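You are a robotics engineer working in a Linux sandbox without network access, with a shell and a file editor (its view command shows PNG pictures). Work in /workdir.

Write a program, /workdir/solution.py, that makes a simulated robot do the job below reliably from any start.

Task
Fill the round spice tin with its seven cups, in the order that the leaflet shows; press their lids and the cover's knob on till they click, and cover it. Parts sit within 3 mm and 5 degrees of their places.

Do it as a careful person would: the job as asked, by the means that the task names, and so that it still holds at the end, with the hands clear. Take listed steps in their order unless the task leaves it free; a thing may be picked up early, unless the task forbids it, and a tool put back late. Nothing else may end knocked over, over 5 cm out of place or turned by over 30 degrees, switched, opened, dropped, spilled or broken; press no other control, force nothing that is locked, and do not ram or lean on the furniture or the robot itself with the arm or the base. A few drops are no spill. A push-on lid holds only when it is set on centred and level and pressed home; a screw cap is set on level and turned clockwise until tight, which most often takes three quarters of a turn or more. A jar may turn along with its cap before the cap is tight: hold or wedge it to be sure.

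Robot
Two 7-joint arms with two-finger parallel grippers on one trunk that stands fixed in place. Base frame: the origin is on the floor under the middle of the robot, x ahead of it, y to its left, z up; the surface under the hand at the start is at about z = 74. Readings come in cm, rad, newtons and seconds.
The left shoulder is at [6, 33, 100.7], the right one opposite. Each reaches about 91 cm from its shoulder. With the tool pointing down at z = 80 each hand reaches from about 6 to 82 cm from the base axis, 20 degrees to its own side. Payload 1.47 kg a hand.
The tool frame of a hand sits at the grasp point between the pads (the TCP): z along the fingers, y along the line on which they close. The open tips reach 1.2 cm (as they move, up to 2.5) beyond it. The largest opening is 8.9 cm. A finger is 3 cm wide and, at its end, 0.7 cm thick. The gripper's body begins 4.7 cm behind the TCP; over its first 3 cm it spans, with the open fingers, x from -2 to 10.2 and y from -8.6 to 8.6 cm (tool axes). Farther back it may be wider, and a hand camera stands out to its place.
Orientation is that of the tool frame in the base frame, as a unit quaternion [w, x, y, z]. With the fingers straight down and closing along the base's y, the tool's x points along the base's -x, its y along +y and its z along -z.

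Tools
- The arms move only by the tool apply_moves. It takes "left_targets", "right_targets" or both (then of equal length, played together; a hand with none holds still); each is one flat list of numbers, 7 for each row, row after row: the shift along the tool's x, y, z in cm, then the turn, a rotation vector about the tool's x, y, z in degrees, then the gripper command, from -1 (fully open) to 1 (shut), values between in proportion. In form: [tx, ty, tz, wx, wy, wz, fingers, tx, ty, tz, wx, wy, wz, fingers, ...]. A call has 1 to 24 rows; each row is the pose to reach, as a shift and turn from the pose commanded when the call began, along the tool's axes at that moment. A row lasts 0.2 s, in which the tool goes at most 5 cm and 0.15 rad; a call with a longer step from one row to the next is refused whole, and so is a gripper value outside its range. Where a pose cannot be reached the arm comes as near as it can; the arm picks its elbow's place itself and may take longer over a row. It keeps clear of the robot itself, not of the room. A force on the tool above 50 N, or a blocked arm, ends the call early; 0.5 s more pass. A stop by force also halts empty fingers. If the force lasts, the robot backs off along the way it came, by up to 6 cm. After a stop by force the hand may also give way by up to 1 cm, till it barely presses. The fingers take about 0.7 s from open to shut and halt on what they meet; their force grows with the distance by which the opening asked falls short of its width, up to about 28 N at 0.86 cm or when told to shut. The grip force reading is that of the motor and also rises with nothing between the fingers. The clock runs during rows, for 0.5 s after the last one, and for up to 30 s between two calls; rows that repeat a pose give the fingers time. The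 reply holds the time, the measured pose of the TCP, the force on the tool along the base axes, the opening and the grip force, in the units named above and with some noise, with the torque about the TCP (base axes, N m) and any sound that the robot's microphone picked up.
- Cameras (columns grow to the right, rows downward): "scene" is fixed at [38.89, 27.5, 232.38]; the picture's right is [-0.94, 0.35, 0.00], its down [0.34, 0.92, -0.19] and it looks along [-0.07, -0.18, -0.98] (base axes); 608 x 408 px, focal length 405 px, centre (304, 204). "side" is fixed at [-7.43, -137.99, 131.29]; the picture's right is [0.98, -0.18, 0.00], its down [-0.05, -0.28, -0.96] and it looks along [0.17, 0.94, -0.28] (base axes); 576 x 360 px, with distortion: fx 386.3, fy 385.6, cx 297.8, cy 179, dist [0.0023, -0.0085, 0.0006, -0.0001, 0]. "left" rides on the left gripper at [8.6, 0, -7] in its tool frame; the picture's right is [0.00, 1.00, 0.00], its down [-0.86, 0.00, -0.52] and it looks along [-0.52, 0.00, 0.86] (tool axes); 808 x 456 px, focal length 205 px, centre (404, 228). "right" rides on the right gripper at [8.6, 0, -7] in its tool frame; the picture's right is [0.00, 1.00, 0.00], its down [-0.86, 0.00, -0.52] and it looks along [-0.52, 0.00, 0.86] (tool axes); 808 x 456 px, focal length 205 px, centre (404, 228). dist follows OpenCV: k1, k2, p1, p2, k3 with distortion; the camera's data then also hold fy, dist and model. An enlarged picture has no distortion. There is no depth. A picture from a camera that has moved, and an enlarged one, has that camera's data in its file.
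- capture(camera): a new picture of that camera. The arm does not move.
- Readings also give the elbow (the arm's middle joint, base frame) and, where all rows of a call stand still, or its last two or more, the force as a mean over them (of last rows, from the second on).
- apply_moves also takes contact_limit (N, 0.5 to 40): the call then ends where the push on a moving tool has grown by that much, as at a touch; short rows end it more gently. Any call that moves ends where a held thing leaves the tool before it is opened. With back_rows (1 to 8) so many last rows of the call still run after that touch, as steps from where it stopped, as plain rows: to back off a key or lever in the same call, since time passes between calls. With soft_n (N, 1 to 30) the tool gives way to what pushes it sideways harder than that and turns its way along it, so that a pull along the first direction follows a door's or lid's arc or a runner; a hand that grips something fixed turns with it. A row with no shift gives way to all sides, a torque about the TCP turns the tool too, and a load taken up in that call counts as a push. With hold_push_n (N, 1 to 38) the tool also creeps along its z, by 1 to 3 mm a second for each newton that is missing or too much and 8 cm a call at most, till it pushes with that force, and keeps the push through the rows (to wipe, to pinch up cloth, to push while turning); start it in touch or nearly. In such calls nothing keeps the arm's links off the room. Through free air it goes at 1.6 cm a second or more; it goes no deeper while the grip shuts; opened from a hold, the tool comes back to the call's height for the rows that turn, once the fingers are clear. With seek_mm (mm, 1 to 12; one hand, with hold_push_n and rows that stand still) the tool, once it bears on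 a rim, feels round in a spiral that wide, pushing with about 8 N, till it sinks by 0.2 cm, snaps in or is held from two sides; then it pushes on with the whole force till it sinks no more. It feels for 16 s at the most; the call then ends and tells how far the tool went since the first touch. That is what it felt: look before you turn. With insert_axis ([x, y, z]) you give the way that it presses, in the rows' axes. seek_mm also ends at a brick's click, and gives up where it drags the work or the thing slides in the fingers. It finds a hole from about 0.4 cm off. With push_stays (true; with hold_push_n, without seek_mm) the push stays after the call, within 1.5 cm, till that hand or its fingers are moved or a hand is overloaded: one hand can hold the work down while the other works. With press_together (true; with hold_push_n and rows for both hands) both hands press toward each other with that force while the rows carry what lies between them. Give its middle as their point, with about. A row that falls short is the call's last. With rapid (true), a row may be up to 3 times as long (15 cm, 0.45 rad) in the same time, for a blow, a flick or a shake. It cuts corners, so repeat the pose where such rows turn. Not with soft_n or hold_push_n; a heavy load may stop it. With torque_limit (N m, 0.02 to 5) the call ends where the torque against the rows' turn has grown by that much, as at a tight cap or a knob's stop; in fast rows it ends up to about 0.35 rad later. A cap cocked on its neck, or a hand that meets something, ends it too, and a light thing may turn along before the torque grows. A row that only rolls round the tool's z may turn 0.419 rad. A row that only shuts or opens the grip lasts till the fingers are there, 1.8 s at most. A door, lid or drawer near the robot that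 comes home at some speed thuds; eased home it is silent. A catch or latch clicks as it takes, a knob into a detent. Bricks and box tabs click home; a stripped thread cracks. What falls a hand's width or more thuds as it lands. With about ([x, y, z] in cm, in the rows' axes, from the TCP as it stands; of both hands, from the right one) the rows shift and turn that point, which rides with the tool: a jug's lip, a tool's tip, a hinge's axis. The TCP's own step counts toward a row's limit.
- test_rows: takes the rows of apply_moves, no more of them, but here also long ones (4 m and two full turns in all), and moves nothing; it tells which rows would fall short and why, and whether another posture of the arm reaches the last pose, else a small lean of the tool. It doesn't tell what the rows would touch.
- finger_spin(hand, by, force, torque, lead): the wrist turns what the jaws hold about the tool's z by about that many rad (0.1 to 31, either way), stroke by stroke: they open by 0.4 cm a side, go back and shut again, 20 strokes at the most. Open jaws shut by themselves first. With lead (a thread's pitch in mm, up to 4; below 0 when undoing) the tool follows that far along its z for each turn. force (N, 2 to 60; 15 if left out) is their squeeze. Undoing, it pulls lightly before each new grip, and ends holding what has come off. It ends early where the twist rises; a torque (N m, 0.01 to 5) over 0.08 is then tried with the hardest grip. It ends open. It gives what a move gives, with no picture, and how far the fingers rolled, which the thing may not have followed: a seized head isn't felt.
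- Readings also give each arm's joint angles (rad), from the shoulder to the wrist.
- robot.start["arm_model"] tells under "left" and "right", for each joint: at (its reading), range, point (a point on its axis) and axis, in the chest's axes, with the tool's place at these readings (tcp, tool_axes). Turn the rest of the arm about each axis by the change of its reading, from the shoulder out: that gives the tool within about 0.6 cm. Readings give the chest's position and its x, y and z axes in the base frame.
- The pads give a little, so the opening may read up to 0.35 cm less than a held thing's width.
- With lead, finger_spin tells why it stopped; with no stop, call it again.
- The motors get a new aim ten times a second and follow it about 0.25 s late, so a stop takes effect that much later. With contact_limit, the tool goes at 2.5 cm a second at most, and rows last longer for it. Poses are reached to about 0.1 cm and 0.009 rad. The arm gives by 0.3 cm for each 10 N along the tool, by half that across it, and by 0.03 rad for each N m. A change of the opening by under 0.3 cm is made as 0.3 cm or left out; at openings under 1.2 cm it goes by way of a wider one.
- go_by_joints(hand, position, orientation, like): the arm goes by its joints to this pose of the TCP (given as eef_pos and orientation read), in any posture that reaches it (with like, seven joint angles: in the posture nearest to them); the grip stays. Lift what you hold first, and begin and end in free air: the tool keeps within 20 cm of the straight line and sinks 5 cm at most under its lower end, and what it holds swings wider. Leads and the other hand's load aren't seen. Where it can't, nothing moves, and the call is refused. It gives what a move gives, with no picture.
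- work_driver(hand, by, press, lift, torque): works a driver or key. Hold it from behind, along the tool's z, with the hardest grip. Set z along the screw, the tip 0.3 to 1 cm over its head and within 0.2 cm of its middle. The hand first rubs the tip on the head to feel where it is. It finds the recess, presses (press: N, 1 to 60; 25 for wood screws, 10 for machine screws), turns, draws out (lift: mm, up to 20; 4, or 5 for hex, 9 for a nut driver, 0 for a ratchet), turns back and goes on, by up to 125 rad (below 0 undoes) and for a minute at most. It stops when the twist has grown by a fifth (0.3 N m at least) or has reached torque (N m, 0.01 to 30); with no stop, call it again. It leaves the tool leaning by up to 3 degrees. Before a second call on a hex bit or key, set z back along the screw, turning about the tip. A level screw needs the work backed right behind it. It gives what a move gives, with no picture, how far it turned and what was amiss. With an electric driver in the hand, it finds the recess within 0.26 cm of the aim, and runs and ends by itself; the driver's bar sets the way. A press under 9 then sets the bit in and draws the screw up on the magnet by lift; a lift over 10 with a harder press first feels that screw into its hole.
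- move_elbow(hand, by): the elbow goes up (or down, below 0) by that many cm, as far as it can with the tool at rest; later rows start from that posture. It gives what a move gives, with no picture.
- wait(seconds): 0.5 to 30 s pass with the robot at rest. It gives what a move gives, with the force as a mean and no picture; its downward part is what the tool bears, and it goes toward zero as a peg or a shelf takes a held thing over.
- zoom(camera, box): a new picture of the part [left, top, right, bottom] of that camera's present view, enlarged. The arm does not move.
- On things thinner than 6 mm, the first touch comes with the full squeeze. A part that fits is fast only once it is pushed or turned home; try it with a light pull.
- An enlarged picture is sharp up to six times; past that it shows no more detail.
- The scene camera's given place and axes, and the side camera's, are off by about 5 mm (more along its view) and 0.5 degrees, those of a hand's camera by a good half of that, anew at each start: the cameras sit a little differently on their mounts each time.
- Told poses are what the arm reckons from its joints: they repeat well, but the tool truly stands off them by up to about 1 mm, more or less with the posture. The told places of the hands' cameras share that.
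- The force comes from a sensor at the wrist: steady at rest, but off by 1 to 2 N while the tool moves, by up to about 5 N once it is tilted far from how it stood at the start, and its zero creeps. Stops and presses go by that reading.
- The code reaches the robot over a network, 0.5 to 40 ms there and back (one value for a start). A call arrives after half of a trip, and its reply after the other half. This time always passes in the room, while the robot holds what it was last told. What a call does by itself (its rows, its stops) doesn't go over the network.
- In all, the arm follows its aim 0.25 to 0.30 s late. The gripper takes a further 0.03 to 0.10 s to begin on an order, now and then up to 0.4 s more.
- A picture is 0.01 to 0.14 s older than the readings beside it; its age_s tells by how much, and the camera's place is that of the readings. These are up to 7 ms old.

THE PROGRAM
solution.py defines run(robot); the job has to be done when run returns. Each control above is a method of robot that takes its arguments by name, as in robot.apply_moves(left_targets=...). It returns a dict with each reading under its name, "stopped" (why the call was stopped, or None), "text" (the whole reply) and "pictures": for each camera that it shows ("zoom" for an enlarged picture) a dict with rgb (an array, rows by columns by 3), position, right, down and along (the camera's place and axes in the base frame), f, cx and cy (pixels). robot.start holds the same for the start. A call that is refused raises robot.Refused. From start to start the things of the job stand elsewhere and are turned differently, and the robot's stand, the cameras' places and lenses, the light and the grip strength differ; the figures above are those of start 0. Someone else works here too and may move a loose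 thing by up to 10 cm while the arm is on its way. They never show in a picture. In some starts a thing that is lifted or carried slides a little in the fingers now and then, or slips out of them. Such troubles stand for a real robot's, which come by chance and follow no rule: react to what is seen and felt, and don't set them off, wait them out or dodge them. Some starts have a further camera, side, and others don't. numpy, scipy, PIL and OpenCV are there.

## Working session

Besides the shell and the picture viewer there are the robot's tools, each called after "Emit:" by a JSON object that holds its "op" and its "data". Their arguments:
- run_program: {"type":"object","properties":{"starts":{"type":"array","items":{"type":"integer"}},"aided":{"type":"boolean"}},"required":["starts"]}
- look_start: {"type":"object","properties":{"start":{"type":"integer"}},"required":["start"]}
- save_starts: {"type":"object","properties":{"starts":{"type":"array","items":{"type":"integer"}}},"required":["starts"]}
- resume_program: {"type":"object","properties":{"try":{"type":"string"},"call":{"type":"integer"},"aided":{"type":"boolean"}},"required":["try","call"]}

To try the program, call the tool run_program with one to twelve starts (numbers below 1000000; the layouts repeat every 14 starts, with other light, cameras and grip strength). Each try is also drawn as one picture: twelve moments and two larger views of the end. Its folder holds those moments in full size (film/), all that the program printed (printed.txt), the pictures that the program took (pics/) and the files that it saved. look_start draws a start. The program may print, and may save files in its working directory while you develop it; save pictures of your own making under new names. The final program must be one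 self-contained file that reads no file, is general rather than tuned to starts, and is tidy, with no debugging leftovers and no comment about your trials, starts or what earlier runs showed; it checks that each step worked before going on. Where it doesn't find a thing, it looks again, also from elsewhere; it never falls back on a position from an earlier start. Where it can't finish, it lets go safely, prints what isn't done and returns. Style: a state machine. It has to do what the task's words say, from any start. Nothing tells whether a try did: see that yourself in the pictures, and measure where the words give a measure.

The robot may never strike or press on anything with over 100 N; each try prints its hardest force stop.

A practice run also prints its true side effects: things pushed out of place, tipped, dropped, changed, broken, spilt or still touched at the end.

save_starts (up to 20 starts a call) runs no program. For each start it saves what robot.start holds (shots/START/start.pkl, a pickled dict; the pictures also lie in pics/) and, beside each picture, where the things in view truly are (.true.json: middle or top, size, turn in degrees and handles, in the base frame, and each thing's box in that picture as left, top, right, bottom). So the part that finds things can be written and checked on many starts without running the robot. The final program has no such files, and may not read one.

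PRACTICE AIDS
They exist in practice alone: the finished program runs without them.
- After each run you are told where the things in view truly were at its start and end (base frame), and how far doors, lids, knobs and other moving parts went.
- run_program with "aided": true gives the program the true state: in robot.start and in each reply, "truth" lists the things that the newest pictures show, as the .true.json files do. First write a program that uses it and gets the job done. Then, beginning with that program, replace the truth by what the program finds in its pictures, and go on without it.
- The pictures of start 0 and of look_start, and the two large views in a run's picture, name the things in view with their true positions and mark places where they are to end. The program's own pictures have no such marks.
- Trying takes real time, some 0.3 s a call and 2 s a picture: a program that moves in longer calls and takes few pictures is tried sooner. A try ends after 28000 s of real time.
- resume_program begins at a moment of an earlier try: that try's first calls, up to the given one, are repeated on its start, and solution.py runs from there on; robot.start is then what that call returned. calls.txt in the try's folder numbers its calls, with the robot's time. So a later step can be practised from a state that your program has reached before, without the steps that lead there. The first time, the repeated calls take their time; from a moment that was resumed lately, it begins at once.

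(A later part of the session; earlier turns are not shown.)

```bash
cd /workdir; cat src/p2_chain.py src/p3_arm.py src/p4_view.py
```

```text
# ---------------------------------------------------------------------------------------------
# The arms

TUCK = 0.45    # how far an elbow is kept turned in, as the slope of its axis


class Chain:
    """The kinematics of one arm. Its postures keep the elbow turned in, away from what is beside the robot."""

    def __init__(self, start, side):
        model = start["arm_model"][side]
        origin, chest = np.array(start["chest position"]), np.array(start["chest axes"])
        self.side = 1 if side == "left" else -1
        self.rest = np.array(model["at"])
        self.limits = np.array(model["range"]) + [0.12, -0.12]
        self.points = origin + np.array(model["point"]) @ chest
        self.axes = np.array(model["axis"]) @ chest
        self.axes /= length(self.axes)[:, None]
        self.tcp = origin + np.array(model["tcp"]) @ chest
        self.tool = (np.array(model["tool_axes"]) @ chest).T
        self.shoulder = self.points[1]

    def heading(self, point):
        return bearing(np.asarray(point)[..., :2] - self.shoulder[:2])

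    def reach(self, point):
        return length(np.asarray(point)[..., :2] - self.shoulder[:2])

    def forward(self, joints):
        """For rows of joint angles: the TCP, the tool's axes, and each joint's point and axis."""
        count = len(joints)
        rot, shift = np.tile(np.eye(3), (count, 1, 1)), np.zeros((count, 3))
        points, axes = np.zeros((2, count, 7, 3))
        for i in range(7):
            points[:, i], axes[:, i] = rot @ self.points[i] + shift, rot @ self.axes[i]
            turn = Rotation.from_rotvec(axes[:, i] * (joints[:, [i]] - self.rest[i])).as_matrix()
            rot = turn @ rot
            shift = np.einsum("nij,nj->ni", turn, shift - points[:, i]) + points[:, i]
        return rot @ self.tcp + shift, rot @ self.tool, points, axes

    def solve(self, poses):
        """For rows of poses (x, y, z, yaw, lean): the joint angles, and whether they reach the pose with ease."""
        poses = np.atleast_2d(poses)
        pos, rot = poses[:, :3], attitude(poses[:, 3], poses[:, 4])
        heading = self.heading(pos)
        joints = np.tile([-1.5, -0.55, 1.6, 1.6, 0.5, 1.0, 0.0], (len(poses), 1))
        joints[:, 0] -= self.side * np.radians(heading)
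        joints[:, 6] += self.side * np.radians(wrap(poses[:, 3] - heading))
        jac = np.zeros((len(poses), 14, 7))
        for _ in range(24):
            tcp, tool, points, axes = self.forward(joints)
            miss = np.c_[(pos - tcp) / 50, Rotation.from_matrix(rot @ tool.transpose(0, 2, 1)).as_rotvec()]
            jac[:, :6] = np.concatenate([np.cross(axes, tcp[:, None] - points) / 50, axes], 2).transpose(0, 2, 1)
            swivel = 0.02 * (TUCK * self.side - axes[:, 3, 2])
            jac[:, 6, :3] = 0.02 * np.cross(axes[:, :3], axes[:, [3]])[..., 2]
            excess = np.clip(joints, *(self.limits + [0.15, -0.15]).T) - joints
            weight = 0.03 * (excess != 0) + [0, 0, 0, 0, 0.004, 0, 0]
            excess[:, 4] = -joints[:, 4]
            jac[:, 7:] = weight[:, None] * np.eye(7)
            gradient = np.einsum("nij,ni->nj", jac, np.c_[miss, swivel, weight * excess])
            step = np.linalg.solve(jac.transpose(0, 2, 1) @ jac + 1e-4 * np.eye(7), gradient[..., None])[..., 0]
            joints += step / np.maximum(1, length(step) / 0.4)[:, None]
            flipped = joints[:, 5] < 0
            joints[flipped, 4:] = joints[flipped, 4:] * [1, -1, 1] + [np.pi, 0, np.pi]
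            joints[:, 4], joints[:, 6] = wrap(joints[:, 4], 2 * np.pi), wrap(joints[:, 6], 2 * np.pi)
        within = ((joints > self.limits[:, 0]) & (joints < self.limits[:, 1])).all(1)
        bent = (joints[:, 1] < -0.25) & (joints[:, 3] > 0.4) & (joints[:, 5] > 0.08)
        return joints, within & bent & (length(miss) < 0.004)

    def sweep(self, poses):
        """Close-set poses through the given ones, swinging round the shoulder; the wrist rolls within its range."""
        poses = np.array(poses, float)
        heading = self.heading(poses)
        polar = np.c_[heading, self.reach(poses), poses[:, 2], wrap(poses[:, 3] - heading), poses[:, 4]]
        legs = [polar[:1]]
        for a, b in zip(polar, polar[1:]):
            count = int(length((b - a) / [2.5, 2.5, 2.5, 10, 5])) + 1
            legs.append(np.linspace(a, b, count + 1)[1:])
        heading, reach, z, roll, lean = np.vstack(legs).T
        return np.c_[self.shoulder[:2] + reach[:, None] * unit(heading), z, heading + roll, lean]

    def stages(self, poses, joints):
        """The poses to stop at so that moves by the joints keep the tool on the path and level."""
        course = np.c_[poses[:, :3], attitude(poses[:, 3], poses[:, 4])[:, 2]]
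        stops = [0]
        while stops[-1] < len(poses) - 1:
            first = stops[-1]
            for last in range(len(poses) - 1, first, -1):
                tcp, tool, _, _ = self.forward(np.linspace(joints[first], joints[last], 9))
                fine = np.linspace(first, last, 60)
                path = np.column_stack([np.interp(fine, np.arange(len(poses)), values) for values in course.T])
                stray, tilt = length(tcp[:, None] - path[:, :3]), length(tool[:, None, 2] - path[:, 3:])
                if np.maximum(stray / 1.5, tilt / 0.06).min(1).max() < 1:
                    break
            stops.append(last)
        return stops[1:]


class Arm(Chain):
    """One arm with its gripper and camera. A pose is (x, y, z, yaw, lean)."""

    def __init__(self, robot, side):
        super().__init__(robot.start, side)
        self.robot, self.name = robot, side
        self.mount_error, self.table_tint = np.zeros_like(MOUNT_SPREAD), None
        self.clicked, self.hindrance = False, None
        self.rest_pose, self.open_air = np.array([28, 33 * self.side, 106, 0, 0]), [48, 25 * self.side, 100]
        self.read(robot.start)
        self.opening = self.width
        self.aim, self.aim_rot = self.pos, self.rot
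        self.yaw, self.lean = yaw_and_lean(self.rot)

    @property
    def pose(self):
        return np.r_[self.aim, self.yaw, self.lean]

    @property
    def resting(self):
        return length(self.pose - self.rest_pose) < 1

    def read(self, reply):
        w, x, y, z = reply[self.name + "_orientation"]
        self.pos, self.rot = np.array(reply[self.name + "_eef_pos"]), Rotation.from_quat([x, y, z, w]).as_matrix()
        self.force = np.array(reply[self.name + "_ft_force"])
        self.width = reply[self.name + "_grip_width"]
        self.joints = np.array(reply[self.name + "_joint angles"])
        self.clicked |= any(sound in str(reply.get("heard")) for sound in ("snap", "click"))

    def settle(self, reply, strict=False):
        """Take in a reply, and return whether the move ran to its end. If not, the robot's aim is the pose that
        it got to. An arm that has met the room does not go on."""
        self.read(reply)
        if not reply["stopped"] and "out of reach" not in reply["text"]:
            return True
        self.aim, self.aim_rot = self.pos, self.rot
        self.hindrance = f"the {self.name} arm was " + (reply["stopped"] or "out of reach").split(";")[0]
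        if strict or "on something outside" in self.hindrance:
            self.yaw, self.lean = yaw_and_lean(self.rot)
            raise Trouble(self.hindrance)
        return False

    def go(self, pose):
        """Go to a pose by the joints."""
        pos, (yaw, lean) = np.array(pose[:3], float), pose[3:]
        x, y, z, w = Rotation.from_matrix(attitude(yaw, lean)).as_quat()
        reply = self.robot.go_by_joints(hand=self.name, position=pos.tolist(), orientation=[w, x, y, z],
                                        like=self.solve(pose)[0][0].tolist())
        self.aim, self.aim_rot, self.yaw, self.lean = pos, attitude(yaw, lean), yaw, lean
        self.settle(reply, strict=True)

    def follow(self, poses):
        """Travel through free air along close-set poses."""
        joints, _ = self.solve(poses)
        joints[0] = self.joints
        for stop in self.stages(poses, joints):
            self.go(poses[stop])

    def move(self, pos=None, opening=None, step=2.0, rest=0, **options):
        """Move in a straight line with the attitude kept. Returns whether the move ran to its end."""
        pos = self.aim if pos is None else np.array(pos, float)
        self.opening = self.opening if opening is None else opening
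        fingers = np.clip(1 - 2 * self.opening / FULLY_OPEN, -1, 1)
        for goal in np.linspace(self.aim, pos, int(length(pos - self.aim) / step / 23) + 2)[1:]:
            rot = attitude(self.yaw, self.lean)
            turn = Rotation.from_matrix(self.aim_rot.T @ rot).as_rotvec(degrees=True)
            count = int(min(24 - rest, max(length(goal - self.aim) / step, length(turn) / 6) + 1))
            shares = np.minimum(1, np.arange(1, count + rest + 1) / count)
            rows = np.c_[np.outer(shares, np.r_[(goal - self.aim) @ self.aim_rot, turn]), np.full(len(shares), fingers)]
            reply = self.robot.apply_moves(**{self.name + "_targets": rows.ravel().tolist()}, **options)
            self.aim, self.aim_rot = goal, rot
            if not self.settle(reply):
                return False
        return True

    def nudge(self, pos):
        """Make a small, careful move, reckoned from where the tool is measured to be."""
        self.aim = self.pos
        self.move(pos, step=0.2, contact_limit=4)

    def lower(self, z, step):
        """Go straight down to a height, or until the tool touches something twice at one height.
        On the way down the elbow may swing outward by itself, so it is turned back in first."""
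        elbow_axis = self.forward(self.joints[None])[3][0, 3]
        if 0.05 < self.side * elbow_axis[2] < TUCK - 0.06:
            self.settle(self.robot.move_elbow(hand=self.name, by=-3))
        while True:
            before = self.pos[2]
            if self.move(at_height(self.aim, z), step=step, contact_limit=3) or self.pos[2] > before - 0.1:
                return

    def look(self, box):
        return View(self.robot.zoom(camera=self.name, box=box)["pictures"]["zoom"], self)


# ---------------------------------------------------------------------------------------------
# Pictures

SPOKES = 72


def circle(centre, radius, count):
    """Points on level circles round a centre (x, y, z); the last two axes are (angle, xyz)."""
    spokes = at_height(unit(np.arange(count) * 360 / count), 0.0)
    return np.asarray(centre)[..., None, :] + np.asarray(radius)[..., None, None] * spokes


def level_grid(low, high, cell, z):
    x, y = np.meshgrid(np.arange(low[0], high[0], cell), np.arange(low[1], high[1], cell), indexing="ij")
    return at_height(np.stack([x, y], -1), z)


def likeness(tints, name):
    """How like the named tint these are: 0 to 1."""
    tint = np.array(TINTS[name])
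    spread = np.r_[0.5, [0.055 + 0.12 * length(tint[1:])] * 2]
    return np.exp(-0.5 * (((tints - tint) / spread) ** 2).sum(-1) ** 2 / 2)


class Sighting(namedtuple("Sighting", "kind name pixel score view")):
    """A thing on the table as one picture shows it."""

    @property
    def xy(self):
        return self.view.cast(self.pixel, TABLE + RINGS[self.kind].height)[:2]


class View:
    """A hand camera's picture. Its place takes in what is known of the error of the camera's mount."""

    def __init__(self, picture, arm):
        self.arm = arm
        self.told_place = np.array(picture["position"])
        self.told_axes = Rotation.from_matrix(np.c_[picture["right"], picture["down"], picture["along"]]).as_matrix()
        self.focal, self.centre = picture["f"], np.array([picture["cx"], picture["cy"]]) - 0.5
        self.colour = np.log(cv2.GaussianBlur(np.float32(picture["rgb"]), (0, 0), 0.7) + 8)
        self.size = np.array(self.colour.shape[1::-1])
        red, green, blue = cv2.split(self.colour)
        chroma = cv2.GaussianBlur(cv2.merge([red - green, blue - green]), (0, 0), 1.3)
        self.tints = np.dstack([self.colour.mean(2), chroma])
        self.fingers = np.zeros(self.size[::-1], np.uint8)
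        for side in (1, -1):
            corners = self.project(arm.pos + finger_points(arm.width) * [1, side, 1] @ arm.rot.T)
            cv2.fillConvexPoly(self.fingers, cv2.convexHull(np.int32(corners)), 255)

    def frame(self):
        """The camera's place, axes and focal length."""
        shift, turn, scale = np.split(self.arm.mount_error, [3, 6])
        axes = self.told_axes @ cv2.Rodrigues(turn)[0]
        return self.told_place + self.told_axes @ shift, axes, self.focal * (1 + scale[0])

    def project(self, points):
        place, axes, focal = self.frame()
        local = (points - place) @ axes
        return self.centre + focal * local[..., :2] / np.maximum(local[..., 2:], 0.01)

    def cast(self, pixels, z):
        """Where the rays of these pixels meet the level z."""
        place, axes, focal = self.frame()
        rays = at_height((pixels - self.centre) / focal, 1.0) @ axes.T
        return place + rays * ((z - place[2]) / np.minimum(rays[..., 2], -0.01))[..., None]

    def shows(self, points, margin=3):
        pixels = self.project(points)
        return ((pixels > margin) & (pixels < self.size - margin)).all(-1)

    def slant(self, point):
        """How far from straight down the camera looks at a point, as a slope."""
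        return length((point - self.told_place)[:2]) / (self.told_place - point)[2]

    def sample(self, points, image):
        """The image's values at a two-dimensional array of points."""
        pixels = np.clip(self.project(points), -10, 2000).astype(np.float32)
        return cv2.remap(image, pixels, None, cv2.INTER_LINEAR, borderMode=cv2.BORDER_REPLICATE)

    def tint(self, centre, radii):
        """The tints, against the table's, on circles round a point: (radius, angle, tint)."""
        return self.sample(circle(centre, np.array(radii), 36), self.tints) - self.arm.table_tint

    def round_spots(self, ring, low, high):
        """The points between two corners round which the picture's edges run in a circle like this ring."""
        cell = 0.15 if ring.radius < 5 else 0.3
        z = TABLE + ring.height
        corners = self.cast(self.size * [[0, 0], [0, 1], [1, 0], [1, 1]], z)[:, :2]
        low = np.maximum(low, corners.min(0)) - ring.radius
        high = np.minimum(high, corners.max(0)) + ring.radius
        if (high - low).min() < 2 * ring.radius:
            return []
        grid = level_grid(low, high, cell, z)
        colour = self.sample(grid, self.colour)
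        dx, dy = (cv2.Sobel(colour, cv2.CV_32F, *order, scale=1 / 8) for order in ((0, 1), (1, 0)))
        xx, yy, xy = (cv2.GaussianBlur(t.mean(2), (0, 0), 0.8) for t in (dx * dx, dy * dy, dx * dy))
        weight = np.float32(self.shows(grid)) / (xx + yy + 0.035 ** 2)
        span = np.arange(-int(ring.radius / cell) - 3, int(ring.radius / cell) + 4)
        spokes = span[:, None] + 1j * span
        band = np.exp(-0.5 * ((abs(spokes) - ring.radius / cell) / 0.8) ** 2)
        kernel = band / band.sum() * np.exp(2j * np.angle(spokes))
        roundness = (cv2.filter2D((xx - yy) * weight, -1, np.float32(kernel.real))
                     + cv2.filter2D(2 * xy * weight, -1, np.float32(kernel.imag)))
        return grid[(roundness > 0.35) & (roundness == cv2.dilate(roundness, np.ones((9, 9))))]

    def edge_directions(self, known):
        """The picture's edges, but for those along known lines, as the cosine and sine of twice their direction."""
        dx, dy = (cv2.Sobel(self.colour, cv2.CV_32F, *order, scale=1 / 8) for order in ((1, 0), (0, 1)))
        xx, yy, xy = (t.mean(2) for t in (dx * dx, dy * dy, dx * dy))
        edges = cv2.merge([yy - xx, -2 * xy]) / (xx + yy + EPS ** 2)[..., None]
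        lines = [np.int32(np.clip(self.project(line), -5000, 5000).round()) for line in known if self.shows(line).any()]
        return cv2.polylines(edges, lines, True, 0, MASKW)

    def clear(self, points):
        """Whether each of an array of points is in the picture and not behind a finger."""
        return self.shows(points) & (self.sample(points, self.fingers) == 0)

    def bared(self, foot, ring, rings):
        """For each spoke of one of a thing's rings, whether no higher ring hides it."""
        pixels = self.project(circle(foot + ring.height * UP, ring.radius, SPOKES))
        return np.all([(length((self.cast(pixels, foot[2] + height) - foot)[:, :2]) > radius) | (height <= ring.height)
                       for radius, height, _ in rings], 0)

    def edge(self, foot, ring, band, rings):
        """The pixels of the strongest edge within a band round one of a thing's rings, spoke by spoke."""
        centre = foot + ring.height * UP
        step = length(centre - self.told_place) / self.focal / 3
        points = circle(centre, ring.radius + np.arange(-band, band, step), SPOKES)
        slope = gaussian_filter1d(self.sample(points, self.colour), 2.5, axis=0, order=1, mode="nearest")
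        strength = ring.contrast * slope.mean(2) if ring.contrast else length(slope) / 1.7
        best = strength.argmax(0), np.arange(SPOKES)
        good = (best[0] > 1) & (best[0] < len(points) - 2) & (strength[best] > 0.008)
        return self.project(points[best][good & self.clear(points).all(0) & self.bared(foot, ring, rings)])

    def outline(self, feet, rings, reach=0.2):
        """For each of some places close together, how well a thing's rings there would follow the picture's edges."""
        feet, score = np.atleast_2d(feet), 0.0
        for ring in rings:
            points = circle(feet[:, None] + ring.height * UP, ring.radius + np.array([-reach, 0, reach]), SPOKES)
            colours = self.sample(points.reshape(-1, SPOKES, 3), self.colour)
            inner, on, outer = colours.reshape(points.shape).swapaxes(0, 1)
            if ring.contrast:
                across = np.maximum(0, 1.7 * ring.contrast * (outer - inner).mean(-1))
            else:
                across = np.maximum(length(outer - on), length(on - inner))
            along = length(on - np.roll(on, 2, 1))
            seen = self.clear(points[:, 1]) & self.bared(feet.mean(0), ring, rings)
            score += (across / (across + along + 0.15) * seen).mean(1)
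        return score

    def search(self, feet, rings, likelihoods=1.0):
        """Of many places, the one where a thing's outline best suits the picture."""
        feet = feet.reshape(-1, 3)
        return feet[(likelihoods * self.outline(feet, rings, 0.1)).argmax()]

    def fit(self, foot, rings, bands, spread=(2, 2, 0.001, 0.15), swell=0.0):
        """Refine where a thing is from the edges of its outline. Its swell is by what share it looks too large;
        the spread tells how far x, y, z and swell may be off. Returns foot, swell and the share of a ring found."""
        eye, start = self.frame()[0], np.r_[foot, swell]
        guess, share = start, 0.0
        for band in bands:
            sized = [ring._replace(radius=ring.radius * (1 + guess[3])) for ring in rings]
            edges = [self.edge(guess[:3], ring, band, sized) for ring in sized]
            if sum(map(len, edges)) < 12:
                return start[:3], swell, 0.0
            slopes = (self.cast(np.vstack(edges), eye[2] - 1) - eye)[:, :2]
            radii, heights, _ = np.repeat(rings, [len(edge) for edge in edges], 0).T

            def gaps(values):
                points = eye[:2] + slopes * (eye[2] - values[2] - heights)[:, None]
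                return length(points - values[:2]) - radii * (1 + values[3])

            guess = least_squares(lambda v: np.r_[0.4 * np.arcsinh(gaps(v) * 6 / band), (v - start) / spread],
                                  guess, xtol=1e-6).x
            share = (abs(gaps(guess)) < 0.1).sum() / SPOKES
        return guess[:3], guess[3], share

    def appraise(self, kind, centre):
        """What a round spot shows, if it is of this kind, and how much it looks the part: 0 to 1."""
        if kind == "cup":
            inside, outside = self.tint(centre, [0.5, 1.0, 1.4, 1.8]), self.tint(centre, [2.8, 3.0])
            scores = {name: likeness(inside, name).mean() - likeness(outside, name).mean() for name in SPICES}
            return max(scores.items(), key=lambda item: item[1])
        if kind == "lid":
            window, ring, outside = (likeness(self.tint(centre, r), "white") for r in ([1.5], [2.15], [3.4]))
            return kind, ring.mean() - 0.35 * window.mean() - 0.7 * outside.mean()
        if kind == "knob":
            inside, outside = self.tint(centre, [0.2, 0.6, 1.0]), self.tint(centre, [2.0])
            return kind, likeness(inside, "black").mean() * min(1, 1.6 * likeness(outside, "table").mean())
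        inside = self.tint(centre, np.linspace(2, 8, 25))
        steel = ((inside[..., 0] > -0.1) & (abs(inside[..., 1] - 0.07) < 0.15)).mean()
        plain = np.exp(-(np.abs(np.diff(inside[..., 0], axis=0)).mean() / 0.03) ** 2)
        return kind, steel * plain if kind == "cover" else min(1, 2 * steel) * (1 - plain)

    def sightings(self, kinds, low=WORK_AREA[0], high=WORK_AREA[1]):
        """The things of these kinds that the picture shows on the table."""
        found = []
        for kind in kinds:
            ring = RINGS[kind]
            for spot in self.round_spots(ring, low, high):
                if self.appraise(kind, spot)[1] > 0.2:
                    foot, swell, share = self.fit(at_height(spot, TABLE), [ring], (0.45, 0.2))
                    centre = foot + ring.height * UP
                    name, score = self.appraise(kind, centre)
                    score *= min(1, share / 0.55) * np.exp(-(swell * ring.radius / 0.3) ** 2)
                    if score > 0.25:
                        found.append(Sighting(kind, name, self.project(centre), score, self))
        return found
```

```bash
cd /workdir; cat src/p5_scene.py src/p5z_finder.py
```

```text
# ---------------------------------------------------------------------------------------------
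# What is on the table

def table_tint(views):
    """The tint of the table, which fills most of the work area, in one camera's pictures."""
    grid = level_grid([32, -40], [80, 40], 0.5, TABLE)
    return np.median(np.vstack([view.sample(grid, view.tints)[view.shows(grid)] for view in views]), 0)


def group(sightings, tolerance):
    """Sightings grouped by the thing that they show, the best of each group first."""
    groups = []
    for sighting in sorted(sightings, key=lambda s: -s.score):
        for members in groups:
            if members[0].name == sighting.name and length(middle(members) - sighting.xy) < tolerance:
                if all(s.view is not sighting.view for s in members):
                    members.append(sighting)
                break
        else:
            groups.append([sighting])
    return groups


def certainty(sightings):
    """How sure a group of sightings is: 0 to 3."""
    return sum(s.score for s in sightings[:3])


def middle(sightings):
    return np.average([s.xy for s in sightings], axis=0, weights=[s.score for s in sightings])


def identify(sightings, wanted, tolerance):
    """The surest groups of sightings that fit a list of names, with no two things in one place.
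    The large things go first, so what lies in the tin is not taken to be on the table."""
    chosen, wanted = [], list(wanted)
    for members in sorted(group(sightings, tolerance), key=lambda g: (RINGS[g[0].kind].radius < 5, -certainty(g))):
        place, radius = middle(members), RINGS[members[0].kind].radius
        apart = all(length(place - middle(other)) > radius + RINGS[other[0].kind].radius for other in chosen)
        if certainty(members) > 1 and apart and members[0].name in wanted:
            wanted.remove(members[0].name)
            chosen.append(members)
    return chosen


def calibrate(arms, groups):
    """Find the errors of the cameras' mounts that make the sightings of each thing agree."""

    def misfit(errors):
        for arm, error in zip(arms, errors.reshape(len(arms), -1)):
            arm.mount_error = error * MOUNT_SPREAD
        misses = [errors]
        for members in groups:
            places, weights = np.array([s.xy for s in members]), np.array([s.score for s in members])
            misses.append(np.ravel((places - np.average(places, 0, weights)) * weights[:, None] / 0.05))
        return np.concatenate(misses)

    misfit(least_squares(misfit, np.zeros(len(MOUNT_SPREAD) * len(arms)), loss="soft_l1").x)


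def extent(kind, cosine):
    """How far a thing reaches from its middle, in a direction that has this cosine with its axis."""
    sine = np.sqrt(np.maximum(1 - cosine ** 2, 0))
    return np.max([radius * sine + end * cosine for radius, *ends in PROFILES[kind] for end in ends], 0)


@dataclass(eq=False)
class Thing:
    kind: str
    name: str
    foot: np.ndarray        # the middle of its underside
    base: object = None     # what it has been set on or in
    seated: bool = False    # whether it is known to sit right there
    fast: bool = False      # whether it has clicked there
    axis: object = None     # where its top points, if it has fallen and does not stand on the table
    yaw: float = 0.0        # how it is turned, if that shows
    swell: float = 0.0      # by what share it last looked too large

    @property
    def xy(self):
        return self.foot[:2]

    @property
    def fallen(self):
        return self.axis is not None

    @property
    def body(self):
        if not self.fallen:
            return BODIES[self.kind]
        radius = extent(self.kind, np.linspace(-1, 1, 21) * length(self.axis[:2])).max()
        return [(radius, extent(self.kind, self.axis[2]) + extent(self.kind, -self.axis[2]))]

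    @property
    def top(self):
        return self.foot + self.body[-1][1] * UP

    @property
    def done(self):
        return self.kind == "tin" or self.fast or self.seated and not FITS[self.kind].click

    def note_click(self):
        self.seated, self.fast, self.foot = True, True, self.foot - FITS[self.kind].click * UP


class Scene:
    """The things of the job, and a height map of everything else."""

    CELL = 0.4
    LEVELS = np.array([0, 1.5, 3, 4.5, 6, 7.5, 9, 10.5, 12, 14, 17])

    def __init__(self, things, views):
        self.things = things
        self.tin, self.cover = self.named("tin"), self.named("cover")
        grid = level_grid(*WORK_AREA, self.CELL, TABLE)
        shown, clear = np.zeros((2, len(self.LEVELS), *grid.shape[:2]))
        for view in views:
            mask = self.open_table(view)
            for level, height in enumerate(self.LEVELS):
                points = grid + height * UP
                inside = view.shows(points)
                shown[level] += inside
                clear[level] += inside & (view.sample(points, mask) > 200)
        free = clear > 0
        bare = cv2.morphologyEx(np.uint8(clear[0] > 0.3 * shown[0]), cv2.MORPH_CLOSE, np.ones((3, 3)))
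        self.bare = self.CELL * cv2.distanceTransform(bare, cv2.DIST_L2, 5)
        before_table = np.cumsum(self.bare > 2, 0) == 0
        free[0] = (bare > 0) | before_table & (grid[..., 0] < 38) & (abs(grid[..., 1]) < 42)
        self.room = np.array([self.CELL * cv2.distanceTransform(np.uint8(layer), cv2.DIST_L2, 5) - self.CELL
                              for layer in np.logical_or.accumulate(free)])

    def named(self, name):
        return next(thing for thing in self.things if thing.name == name)

    def carried_by(self, base):
        return [thing for thing in self.things if thing.base is base]

    def open_table(self, view):
        """A mask of the picture: where it shows bare table or a thing of the job."""
        tints = cv2.GaussianBlur(view.tints, (0, 0), 1.2) - view.arm.table_tint
        table = (length(tints[..., 1:]) < 0.06) & (tints[..., 0] < 0.5) & (tints[..., 0] > -1.1)
        mask = cv2.morphologyEx(np.uint8(table) * 255, cv2.MORPH_OPEN, np.ones((5, 5)))
        for thing in self.things:
            radius, top = thing.body[0][0] + 0.8, max(RINGS[thing.kind].height, thing.body[0][1])
            outline = circle(thing.foot + np.outer([0, top], UP), radius, 24).reshape(-1, 3)
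            if view.shows(outline, -60).any():
                cv2.fillConvexPoly(mask, cv2.convexHull(np.int32(np.clip(view.project(outline), -5000, 5000))), 255)
        return mask

    def cells(self, points):
        index = np.int32((points[..., :2] - WORK_AREA[0]) / self.CELL + 0.5)
        return tuple(np.moveaxis(np.clip(index, 0, np.array(self.bare.shape) - 1), -1, 0))

    def clearance(self, points, radii, ignore=()):
        """For each set of balls (the last axis but one), the gap to the nearest obstacle."""
        z = points[..., 2] - radii
        level = np.maximum(np.searchsorted(self.LEVELS, z - TABLE - 0.3) - 1, 0)
        gap = self.room[(level, *self.cells(points))] - radii
        for thing in self.things:
            if thing in ignore:
                continue
            out, over = length(points[..., :2] - thing.xy), points[..., 2] - thing.foot[2]
            faces = [(out - radius, over - top) for radius, top in thing.body]
            if thing.kind == "tin":
                faces.append((abs(out - RINGS["tin"].radius + 0.1) - 0.1, over - RINGS["tin"].height))
            for beside, above in faces:
                apart = np.hypot(np.maximum(beside, 0), np.maximum(above, 0)) + np.minimum(np.maximum(beside, above), 0)
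                gap = np.minimum(gap, apart - radii)
        return gap.min(-1)

    def well(self, spice, xy=None, yaw=None):
        xy, yaw = self.tin.xy if xy is None else xy, self.tin.yaw if yaw is None else yaw
        return xy if LEAFLET[spice] is None else xy + WELL_PITCH * unit(yaw + LEAFLET[spice])

    def seat(self, thing, base):
        """Where a thing's foot is when it is on its base."""
        return np.r_[self.well(thing.name) if thing.kind == "cup" else base.xy, base.foot[2] + FITS[thing.kind].rest]

    def shift(self, thing, xy):
        """Note a thing's new place; what it carries goes with it."""
        thing.foot = at_height(xy, thing.foot[2])
        for part in self.carried_by(thing):
            self.shift(part, self.seat(part, thing))

    def tin_circles(self, xy, yaw):
        """For each spice, the circle that shows on top of its place, as (foot, ring), if the tin stands so."""
        for spice in LEAFLET:
            cup = self.named(spice)
            top = (self.carried_by(cup) or [cup])[0] if cup.base else self.tin
            yield at_height(self.well(spice, xy, yaw), top.foot[2]), RINGS[top.kind] if cup.base else WELL

    def measure_tin(self, view):
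        """Find the tin's place and turn from its rim and its wells. Returns whether the picture bore them out."""
        rim, _, share = view.fit(self.tin.foot, OUTLINES["tin"], (0.8, 0.3))
        if share < 0.3:
            return False
        yaws = self.tin.yaw + np.arange(-30, 30, 1.5)
        yaw = yaws[sum(view.outline(feet, [ring]) for feet, ring in self.tin_circles(rim[:2], yaws)).argmax()]
        for band in (0.35, 0.25):
            edges = [view.cast(view.edge(foot, ring, band, [ring]), foot[2] + ring.height)
                     for foot, ring in self.tin_circles(rim[:2], yaw)]

            def gaps(values):
                pairs = zip(edges, self.tin_circles(rim[:2], values[0]))
                return np.hstack([length((edge - foot)[:, :2]) - ring.radius for edge, (foot, ring) in pairs] + [0])

            yaw = least_squares(gaps, [yaw], loss="cauchy", f_scale=0.1).x[0]
        if (abs(gaps([yaw])) < 0.15).sum() < 80:
            return False
        self.tin.yaw = yaw
        self.shift(self.tin, rim)
        return True

    def measure(self, thing, view):
        """Measure a thing anew in a picture from close by. Returns how far that is from where it was thought
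        to be. A picture that only grazes the thing bears it out, but does not place it."""
        before = thing.xy
        if thing is self.tin:
            found = self.measure_tin(view)
        else:
            rings = OUTLINES[thing.kind]
            foot = view.search(level_grid(before - 0.96, before + 1, 0.08, thing.foot[2]), rings)
            foot, thing.swell, share = view.fit(foot, rings, (0.22, 0.15))
            found = share > 0.25 and abs(thing.swell) < 0.02 + 0.2 / rings[0].radius
            if found and view.slant(thing.top) < 2:
                self.shift(thing, foot)
        if not found:
            raise Trouble(f"the {thing.name} is not to be seen where it was")
        return length(thing.xy - before)

    def confirm(self, thing, view):
        """Make sure from a picture that a thing sits where it was put."""
        self.measure(thing, view)
        if thing.base and length(thing.xy - self.seat(thing, thing.base)[:2]) > 0.45:
            raise Trouble(f"the {thing.name} is not in its place")
        thing.seated = thing.base is not None


class Finder:
    """Looks for a thing that may have fallen, in any attitude, by its colour and its contour in the pictures
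    of a survey. A pose is the thing's middle and its axis."""

    def __init__(self, scene, thing, views, missing):
        self.scene, self.thing, self.views, self.unknown = scene, thing, views, [thing, *missing]
        known = [(other.foot, ring) for other in scene.things if other not in self.unknown and not other.fallen
                 for ring in OUTLINES[other.kind]] + list(scene.tin_circles(scene.tin.xy, scene.tin.yaw))
        circles = [circle(foot + ring.height * UP, ring.radius, 36) for foot, ring in known]
        self.edges = [view.edge_directions(circles) for view in views]
        self.colours = [np.float32(self.own_colour(view.tints - view.arm.table_tint)) for view in views]
        # Points of the contour, with x toward the camera and z along the axis: each with its tangent,
        # and with the end from which alone it can be seen, if any.
        contour = []
        for radius, low, high in PROFILES[thing.kind]:
            contour += [(radius * x, radius * y, z, -y, x, 0, end * (x < 0))
                        for end, z in ((-1, low), (1, high)) for x, y in unit(np.arange(15, 360, 30))]
            contour += [(0, y, z, 0, 0, 1, 0) for y in (-radius, radius) for z in np.arange(low + 0.4, high, 0.8)]
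        self.points, self.tangents, self.ends = np.split(np.float32(contour).T, [3, 6])

    def own_colour(self, tints):
        if self.thing.kind == "cup":
            return 1 - likeness(tints, "table")
        return likeness(tints, "white" if self.thing.kind == "lid" else "black")

    def mean(self, poses, images, measure):
        """For each pose, the mean of a measure over the pictures that show it. Few pictures count for less."""
        total, count = np.zeros(len(poses)), np.full(len(poses), 2.0)
        for view, image in zip(self.views, images):
            shown = np.flatnonzero(view.shows(poses[:, :3], 10))
            for batch in np.split(shown, range(4000, len(shown), 4000)) if len(shown) else ():
                total[batch] += measure(view, image, poses[batch])
                count[batch] += 1
        return total / count

    def colour_match(self, poses):
        """How well the colour at each middle suits the thing: 0 to 1, and 0 where something else is."""
        scene, middles = self.scene, poses[:, :3]
        free = scene.clearance(middles[:, None], np.zeros(1), [*self.unknown, scene.tin]) > 0
        match = self.mean(middles, self.colours, lambda view, image, points: view.sample(points[None], image)[0])
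        return match * (free & (scene.bare[scene.cells(middles)] > 1.3))

    def contour_match(self, view, edges, poses):
        """How well the contour follows one picture's edges in each pose: -1 to 1."""
        eye, axes, focal = view.frame()
        middle, axis = (poses[:, :3] - eye) @ axes, poses[:, 3:] @ axes
        side = np.cross(middle, axis) + 1e-6
        side /= length(side)[:, None]
        frames = np.float32([np.cross(side, axis), side, axis]).T
        points, tangents = frames @ self.points + np.float32(middle.T[..., None]), frames @ self.tangents
        slopes = points[:2] / points[2]
        dx, dy = tangents[:2] - slopes * tangents[2]
        found = cv2.remap(edges, *np.float32(focal * slopes + view.centre[:, None, None]), cv2.INTER_LINEAR)
        match = (found[..., 0] * (dx * dx - dy * dy) + found[..., 1] * 2 * dx * dy) / (dx * dx + dy * dy + 0.05)
        return np.average(match, 1, (middle * axis).sum(1)[:, None] * self.ends <= 0)

    def supported(self, poses):
        """Whether the thing could rest so: on the table, on the cover, or in or on the tin."""
        scene, kind = self.scene, self.thing.kind
        height = poses[:, 2] - TABLE
        lowest = height - extent(kind, -poses[:, 5])
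        highest = np.where((length(poses[:, :2] - scene.cover.xy) < 10) & (kind != "cover"), 1.9, 0.5)
        in_tin = length(poses[:, :2] - scene.tin.xy) < RINGS["tin"].radius
        return np.where(in_tin, (height > 2.2) & (lowest > 0.2), (lowest > -0.4) & (lowest < highest))

    def scores(self, poses, blur):
        edges = [cv2.GaussianBlur(image, (0, 0), blur) for image in self.edges]
        return self.mean(poses, edges, self.contour_match) * self.colour_match(poses) * self.supported(poses)

    def spice_votes(self, middle, axis):
        """Above zero if this end of a cup shows its spice, below zero if it is seen not to."""
        end, votes = middle + PROFILES["cup"][0][2] * axis, 0.0
        for view in self.views:
            ray = view.told_place - end
            tint = np.median(view.tint(end, [0.3, 0.6]), (0, 1))
            miss = np.minimum(length(tint[1:]), length(tint[1:] - STEEL)) - length(tint[1:] - SPICES[self.thing.name][1:])
            votes += view.shows(end) * max(0, ray @ axis / length(ray) - 0.2) * np.sign(miss)
        return votes

    def find(self, low, high):
        """Note how the thing lies between two corners. Returns whether it is there."""
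        middles = np.vstack([level_grid(low, high, 0.6, TABLE + z).reshape(-1, 3) for z in np.arange(0.6, 11, 0.6)])
        middles = middles[self.colour_match(middles) > 0.35]
        rises = np.linspace(1, -1, 90)
        axes = at_height(np.sqrt(1 - rises ** 2)[:, None] * unit(137.5 * np.arange(90)), rises)
        poses = np.c_[np.repeat(middles, len(axes), 0), np.tile(axes, (len(middles), 1))]
        poses = poses[self.supported(poses)]
        if not len(poses):
            return False
        poses, chance = poses[np.argsort(-self.scores(poses, 2.5))[:300]], np.random.default_rng(0)
        for step in np.geomspace(0.3, 0.03, 12):
            trials = poses[:, None] + step * chance.normal(size=(len(poses), 30, 6)) * [1, 1, 1, 0.5, 0.5, 0.5]
            trials[:, 0] = poses
            trials[..., 3:] /= length(trials[..., 3:])[..., None]
            scores = self.scores(trials.reshape(-1, 6), max(1, 8 * step)).reshape(len(poses), -1)
            poses = trials[np.arange(len(poses)), scores.argmax(1)]
        self.best = scores.max()
        if scores.max() < 0.08:
            return False
        thing, (middle, axis) = self.thing, np.split(poses[scores.max(1).argmax()], 2)
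        if thing.kind == "cup":
            axis = max(axis, -axis, key=lambda way: self.spice_votes(middle, way))
        self.pose = middle, axis
        thing.foot, thing.axis = middle - extent(thing.kind, -axis[2]) * UP, axis
        if thing.foot[2] < TABLE + 0.5 and length(thing.xy - self.scene.tin.xy) > RINGS["tin"].radius:
            thing.foot[2] = TABLE
            thing.axis = None if axis[2] > np.cos(np.radians(10)) else axis
        return True
```

```bash
cd /workdir; cat src/p6_plan.py
```

```text
# ---------------------------------------------------------------------------------------------
# Planning: which arm takes a thing, at what attitude, and along which way

LEANS = np.array([-32, -25, -18, -12, -6, 0, 6, 12, 18, 25, 32, 40, 48, 55])
ROLLS = np.arange(-140, 141, 7)
FOLDED = 2.6    # the elbow's angle beyond which the wrist comes close to the trunk
DETOURS = ((7, 0), (0, 8), (14, 3), (7, 12), (22, 12))    # how far to draw in toward the shoulder, and to rise

# The ways to take a tipped thing, the best first: the hand's yaw against the thing's, and by how much the hand then
# changes its lean. A right angle stands the thing up; with none it only goes where there is more room.
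TIPPED_WAYS = ((0, 90), (180, -90), (0, 0), (180, 0), (90, 0), (-90, 0))

# The arm, its two poses, the room for its open fingers, and the spot of the table if the thing only goes there.
Transfer = namedtuple("Transfer", "arm pick place room spot")


def finger_tip(opening):
    """How far the finger tips reach beyond the TCP; they swing on links."""
    return np.sqrt(5.5 ** 2 - (opening / 2 - 0.89) ** 2) - 3.0


def finger_points(opening):
    """Points on one finger, in the tool's frame."""
    half, tip = opening / 2, finger_tip(opening)
    pad = [(x, half + y, tip - z) for x in (-1.5, -0.75, 0, 0.75, 1.5) for y in (0, 0.7) for z in np.arange(0, 4, 0.65)]
    rib = [(x, half + 1.3, tip - z) for x in (-0.75, 0, 0.75) for z in np.arange(0.8, 4, 0.65)]
    return np.array(pad + rib)


def gripper_balls(opening):
    """The gripper as balls in the tool's frame: rows of (x, y, z, radius)."""
    half, tip = opening / 2, finger_tip(opening)
    knuckle = [(0, half + y, tip - z, r) for y, z, r in ((1.0, 4.8, 1.5), (2.1, 6.3, 1.9), (3.2, 7.8, 2.1))]
    body = [(0, 3, -7.2, 2.7), (-1, 2, -10.5, 4.2)]
    half_hand = np.vstack([np.pad(finger_points(opening), ((0, 0), (0, 1))), knuckle, body])
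    camera_and_wrist = [(8.6, 0, -7, 2.1), (5.5, 0, -7, 1.8), (0, 0, -16, 5.5), (0, 0, -23, 6)]
    return np.vstack([half_hand, half_hand * [1, -1, 1, 1], camera_and_wrist])


def load_balls(thing, grip, lean):
    """The underside of a held thing as balls in the tool's frame; grip is where its foot is in that frame."""
    if thing.tipped:
        return [[0, 0, finger_tip(thing.hold.width), thing.body[0][0] + 0.7]]
    points = circle(np.zeros(3), thing.body[0][0] * np.array([0.6, 1]), 24).reshape(-1, 3)
    return np.c_[grip + points @ attitude(0, lean), np.zeros(len(points))]


def grasp_poses(hold, foot, yaw, lean):
    """The poses in which the gripper holds a thing whose foot is at this point."""
    yaw, lean = np.broadcast_arrays(np.atleast_1d(yaw), lean)
    slope = np.maximum(np.sin(np.radians(abs(lean))), 1e-6)
    height = np.clip(hold.floor + 1.5 * slope, hold.low, hold.high)
    along_tip = np.sign(lean) * np.minimum(0, (height - hold.floor) / slope - 1.5)
    rot = attitude(yaw, lean)
    pos = foot + height[:, None] * UP - along_tip[:, None] * rot[..., 0] - finger_tip(hold.width) * rot[..., 2]
    return np.c_[pos, yaw, lean]


def lean_pairs(turn):
    """The indices of the leans, for pick and place, that differ by about this turn."""
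    return np.argwhere(abs(LEANS - LEANS[:, None] - turn) <= 0.2 * abs(turn))


def raised(poses, foot):
    """The poses straight above these, at the height at which things are carried."""
    return poses + np.r_[0, 0, CARRY_HEIGHT - foot[2], 0, 0]


def lookout(poses, foot):
    """The raised poses, shifted so that the camera sees past the fingers to what is below."""
    poses = raised(poses, foot)
    poses[..., :2] -= (2 + 0.11 * poses[..., 4:]) * unit(poses[..., 3])
    return poses


class Planner:
    def __init__(self, arms):
        self.arms, self.scene = arms, None

    def other(self, arm):
        return next(other for other in self.arms if other is not arm)

    def clearance(self, arm, poses, joints, balls, ignore=()):
        """For each pose, the gap between the arm and the nearest obstacle or the resting arm."""
        points = poses[:, None, :3] + balls[:, :3] @ attitude(poses[:, 3], poses[:, 4]).transpose(0, 2, 1)
        _, _, places, axes = arm.forward(joints)
        points = np.concatenate([points, places[:, [5]] + np.array([[-5], [5]]) * axes[:, [5]]], 1)
        radii = np.r_[balls[:, 3], 4.5, 4.5]
        gap = (length(points[..., :2] - self.other(arm).rest_pose[:2]) - radii).min(1) - 13
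        return np.minimum(gap, self.scene.clearance(points, radii, ignore)) if self.scene else gap

    def stances(self, arm, thing, foot, hold, room, yaw=None):
        """For each lean, the best pose in which an arm holds a thing at a place, and its merit (-inf for none)."""
        rolls = ROLLS if yaw is None else [wrap(yaw - arm.heading(foot))]
        lean, roll = (grid.ravel() for grid in np.meshgrid(LEANS, rolls, indexing="ij"))
        poses = grasp_poses(hold, foot, arm.heading(foot) + roll, lean)
        merit = np.full(len(poses), -np.inf)
        tried = np.flatnonzero((arm.reach(poses) < 92) & (abs(roll * lean) < np.where(lean < 0, 4200, 2800)))
        balls, ignore = gripper_balls(hold.width + room), [thing, *self.scene.carried_by(thing)]
        for stage, least in ((poses, 0.15), (lookout(poses, foot), 0.6), (raised(poses, foot), 0.6)):
            if len(tried):
                joints, reached = arm.solve(stage[tried])
                gap = self.clearance(arm, stage[tried], joints, balls, ignore)
                if stage is poses:
                    merit[tried] = 2 * np.sqrt(np.clip(gap, 0, 1.5)) - 0.002 * abs(roll[tried])
                merit[tried] -= np.maximum([0.9, 0.5] - joints[:, [3, 5]], 0) @ [0.5, 0.8]
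                merit[tried] -= 2 * np.maximum(joints[:, 3] - FOLDED, 0)
                good = reached & (gap > least)
                merit[tried[~good]], tried = -np.inf, tried[good]
        best = merit.reshape(len(LEANS), -1).argmax(1) + len(rolls) * np.arange(len(LEANS))
        return poses[best], merit[best] - 0.015 * abs(LEANS) - 0.2 * (LEANS < 0)

    def press_stance(self, thing):
        """The arm and the pose for pressing on a thing's top with shut fingers."""
        options = [(arm, *self.stances(arm, thing, thing.top, HOLDS["top"], 0)) for arm in self.arms]
        arm, poses, merit = max(options, key=lambda option: (option[2] - 0.03 * abs(LEANS)).max())
        if not np.isfinite(merit).any():
            raise Trouble(f"no clear way to press the {thing.name}")
        return arm, poses[(merit - 0.03 * abs(LEANS)).argmax()]

    def transfer(self, thing, goal):
        """How to take a thing to its goal. If no arm can do that in one go, or if the thing sits there badly
        or has tipped over, how to take it to a free spot of the table."""
        hold = thing.hold
        places = {arm: self.stances(arm, thing, goal, HOLDS[thing.kind], LEAST_ROOM) for arm in self.arms}
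        ways = [(thing.yaw + yaw, turn) for yaw, turn in TIPPED_WAYS] if thing.tipped else [(None, 0)]
        for (yaw, turn), room in product(ways, (hold.room, LEAST_ROOM)):
            picks = {arm: self.stances(arm, thing, thing.foot, hold, room, yaw) for arm in self.arms}
            pair = None if thing.base or thing.tipped else self.best_pair(thing, goal, picks, places, turn)
            if pair:
                return Transfer(*pair, room, None)
            for spot in self.spots(thing, picks, places, turn)[:12]:
                stops = {arm: self.stances(arm, thing, spot, hold, hold.room) for arm in self.arms}
                pair = self.best_pair(thing, spot, picks, stops, turn)
                if pair:
                    return Transfer(*pair, room, spot)
        raise Trouble(f"no clear way to move the {thing.name}")

    def best_pair(self, thing, goal, picks, places, turn):
        """The best pick and place by one arm whose leans differ by this turn."""
        options = [(picks[arm][1][i] + places[arm][1][j] + 0.06 * abs(LEANS[j] - LEANS[i]),
                    arm, picks[arm][0][i], places[arm][0][j]) for arm in picks for i, j in lean_pairs(turn)]
        for merit, arm, pick, place in sorted(options, key=lambda option: -option[0]):
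            ends = raised(pick, thing.foot), lookout(place, goal)
            grip = (thing.foot - pick[:3]) @ attitude(*pick[3:])
            if np.isfinite(merit) and self.route(arm, *ends, thing.hold.width, thing, grip) is not None:
                return arm, pick, place
        return None

    def spots(self, thing, picks, places, turn):
        """Free spots of the table for a thing, the best first, given the stances in which each arm can bring
        it and take it on."""
        hold, radius = thing.hold, thing.body[0][0]
        spots = level_grid([30, -40], [84, 60], 2.5, TABLE).reshape(-1, 3)
        room = np.minimum(self.scene.bare[self.scene.cells(spots)] - 2,
                          self.scene.clearance(spots[:, None] + 0.5 * UP, np.zeros(1), [thing])) - radius
        spots, room = spots[room > 1.2], room[room > 1.2]
        brought, taken = np.zeros((2, len(spots)), bool)
        for arm in self.arms:
            arrivals = [LEANS[j] for i, j in lean_pairs(turn) if np.isfinite(picks[arm][1][i])]
            for lean, brings, takes in zip(LEANS, np.isin(LEANS, arrivals), np.isfinite(places[arm][1])):
                if brings or takes and 0 <= lean < 20:
                    poses = grasp_poses(hold, spots, arm.heading(spots) - 0.4 * arm.side * lean, lean)
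                    joints, reached = arm.solve(raised(poses, spots[0]))
                    reached &= (joints[:, 3] < FOLDED) & (arm.reach(spots) > 34) & (arm.side * spots[:, 1] > -12)
                    brought, taken = brought | reached & brings, taken | reached & takes
        stretch = np.max([arm.reach(spots) for arm in self.arms], 0)
        merit = 100 * taken + 5 * np.minimum(room, 4) - 0.5 * np.maximum(stretch, 55) - 0.1 * length(spots - thing.foot)
        if thing.tipped:
            merit += 2 * np.minimum(length(spots - self.scene.tin.foot), 26)
            brought &= (length(spots - thing.foot) > 6) | (turn != 0)
        return spots[brought][np.argsort(-merit[brought])]

    def route(self, arm, start, goal, opening, held=None, grip=None):
        """Close-set poses from a start to a goal, clear of everything, or None. A cup is kept upright."""
        ends = np.array([start, goal], float)
        balls, ignore = gripper_balls(opening), []
        if held:
            balls, ignore = np.vstack([balls, load_balls(held, grip, start[4])]), [held, *self.scene.carried_by(held)]
        ways, cramped = [[]], []
        for share in (1,) if held and held.kind in ("cup", "cover") else (1, 0.5, 0):
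            for back, up in DETOURS:
                vias = ends * [1, 1, 1, 1, share] + np.c_[-back * unit(arm.heading(ends)), [[up, 0, 0]] * 2]
                ways += [vias[:1], vias[1:], vias]
            ways.append([[*arm.open_air, 0, share * start[4]]])
        for vias in ways:
            poses = arm.sweep([ends[0], *vias, ends[1]])
            joints, reached = arm.solve(poses)
            if reached[1:].all() and (abs(np.diff(joints, axis=0)) < 0.9).all():
                gap = self.clearance(arm, poses, joints, balls, ignore)
                if gap.min() > min(1.2, gap[0], gap[-1]) - 0.1:
                    if joints[:, 3].max() < max(FOLDED, *joints[[0, -1], 3]) + 0.15:
                        return poses
                    cramped.append(poses)
        return cramped[0] if cramped else None
```

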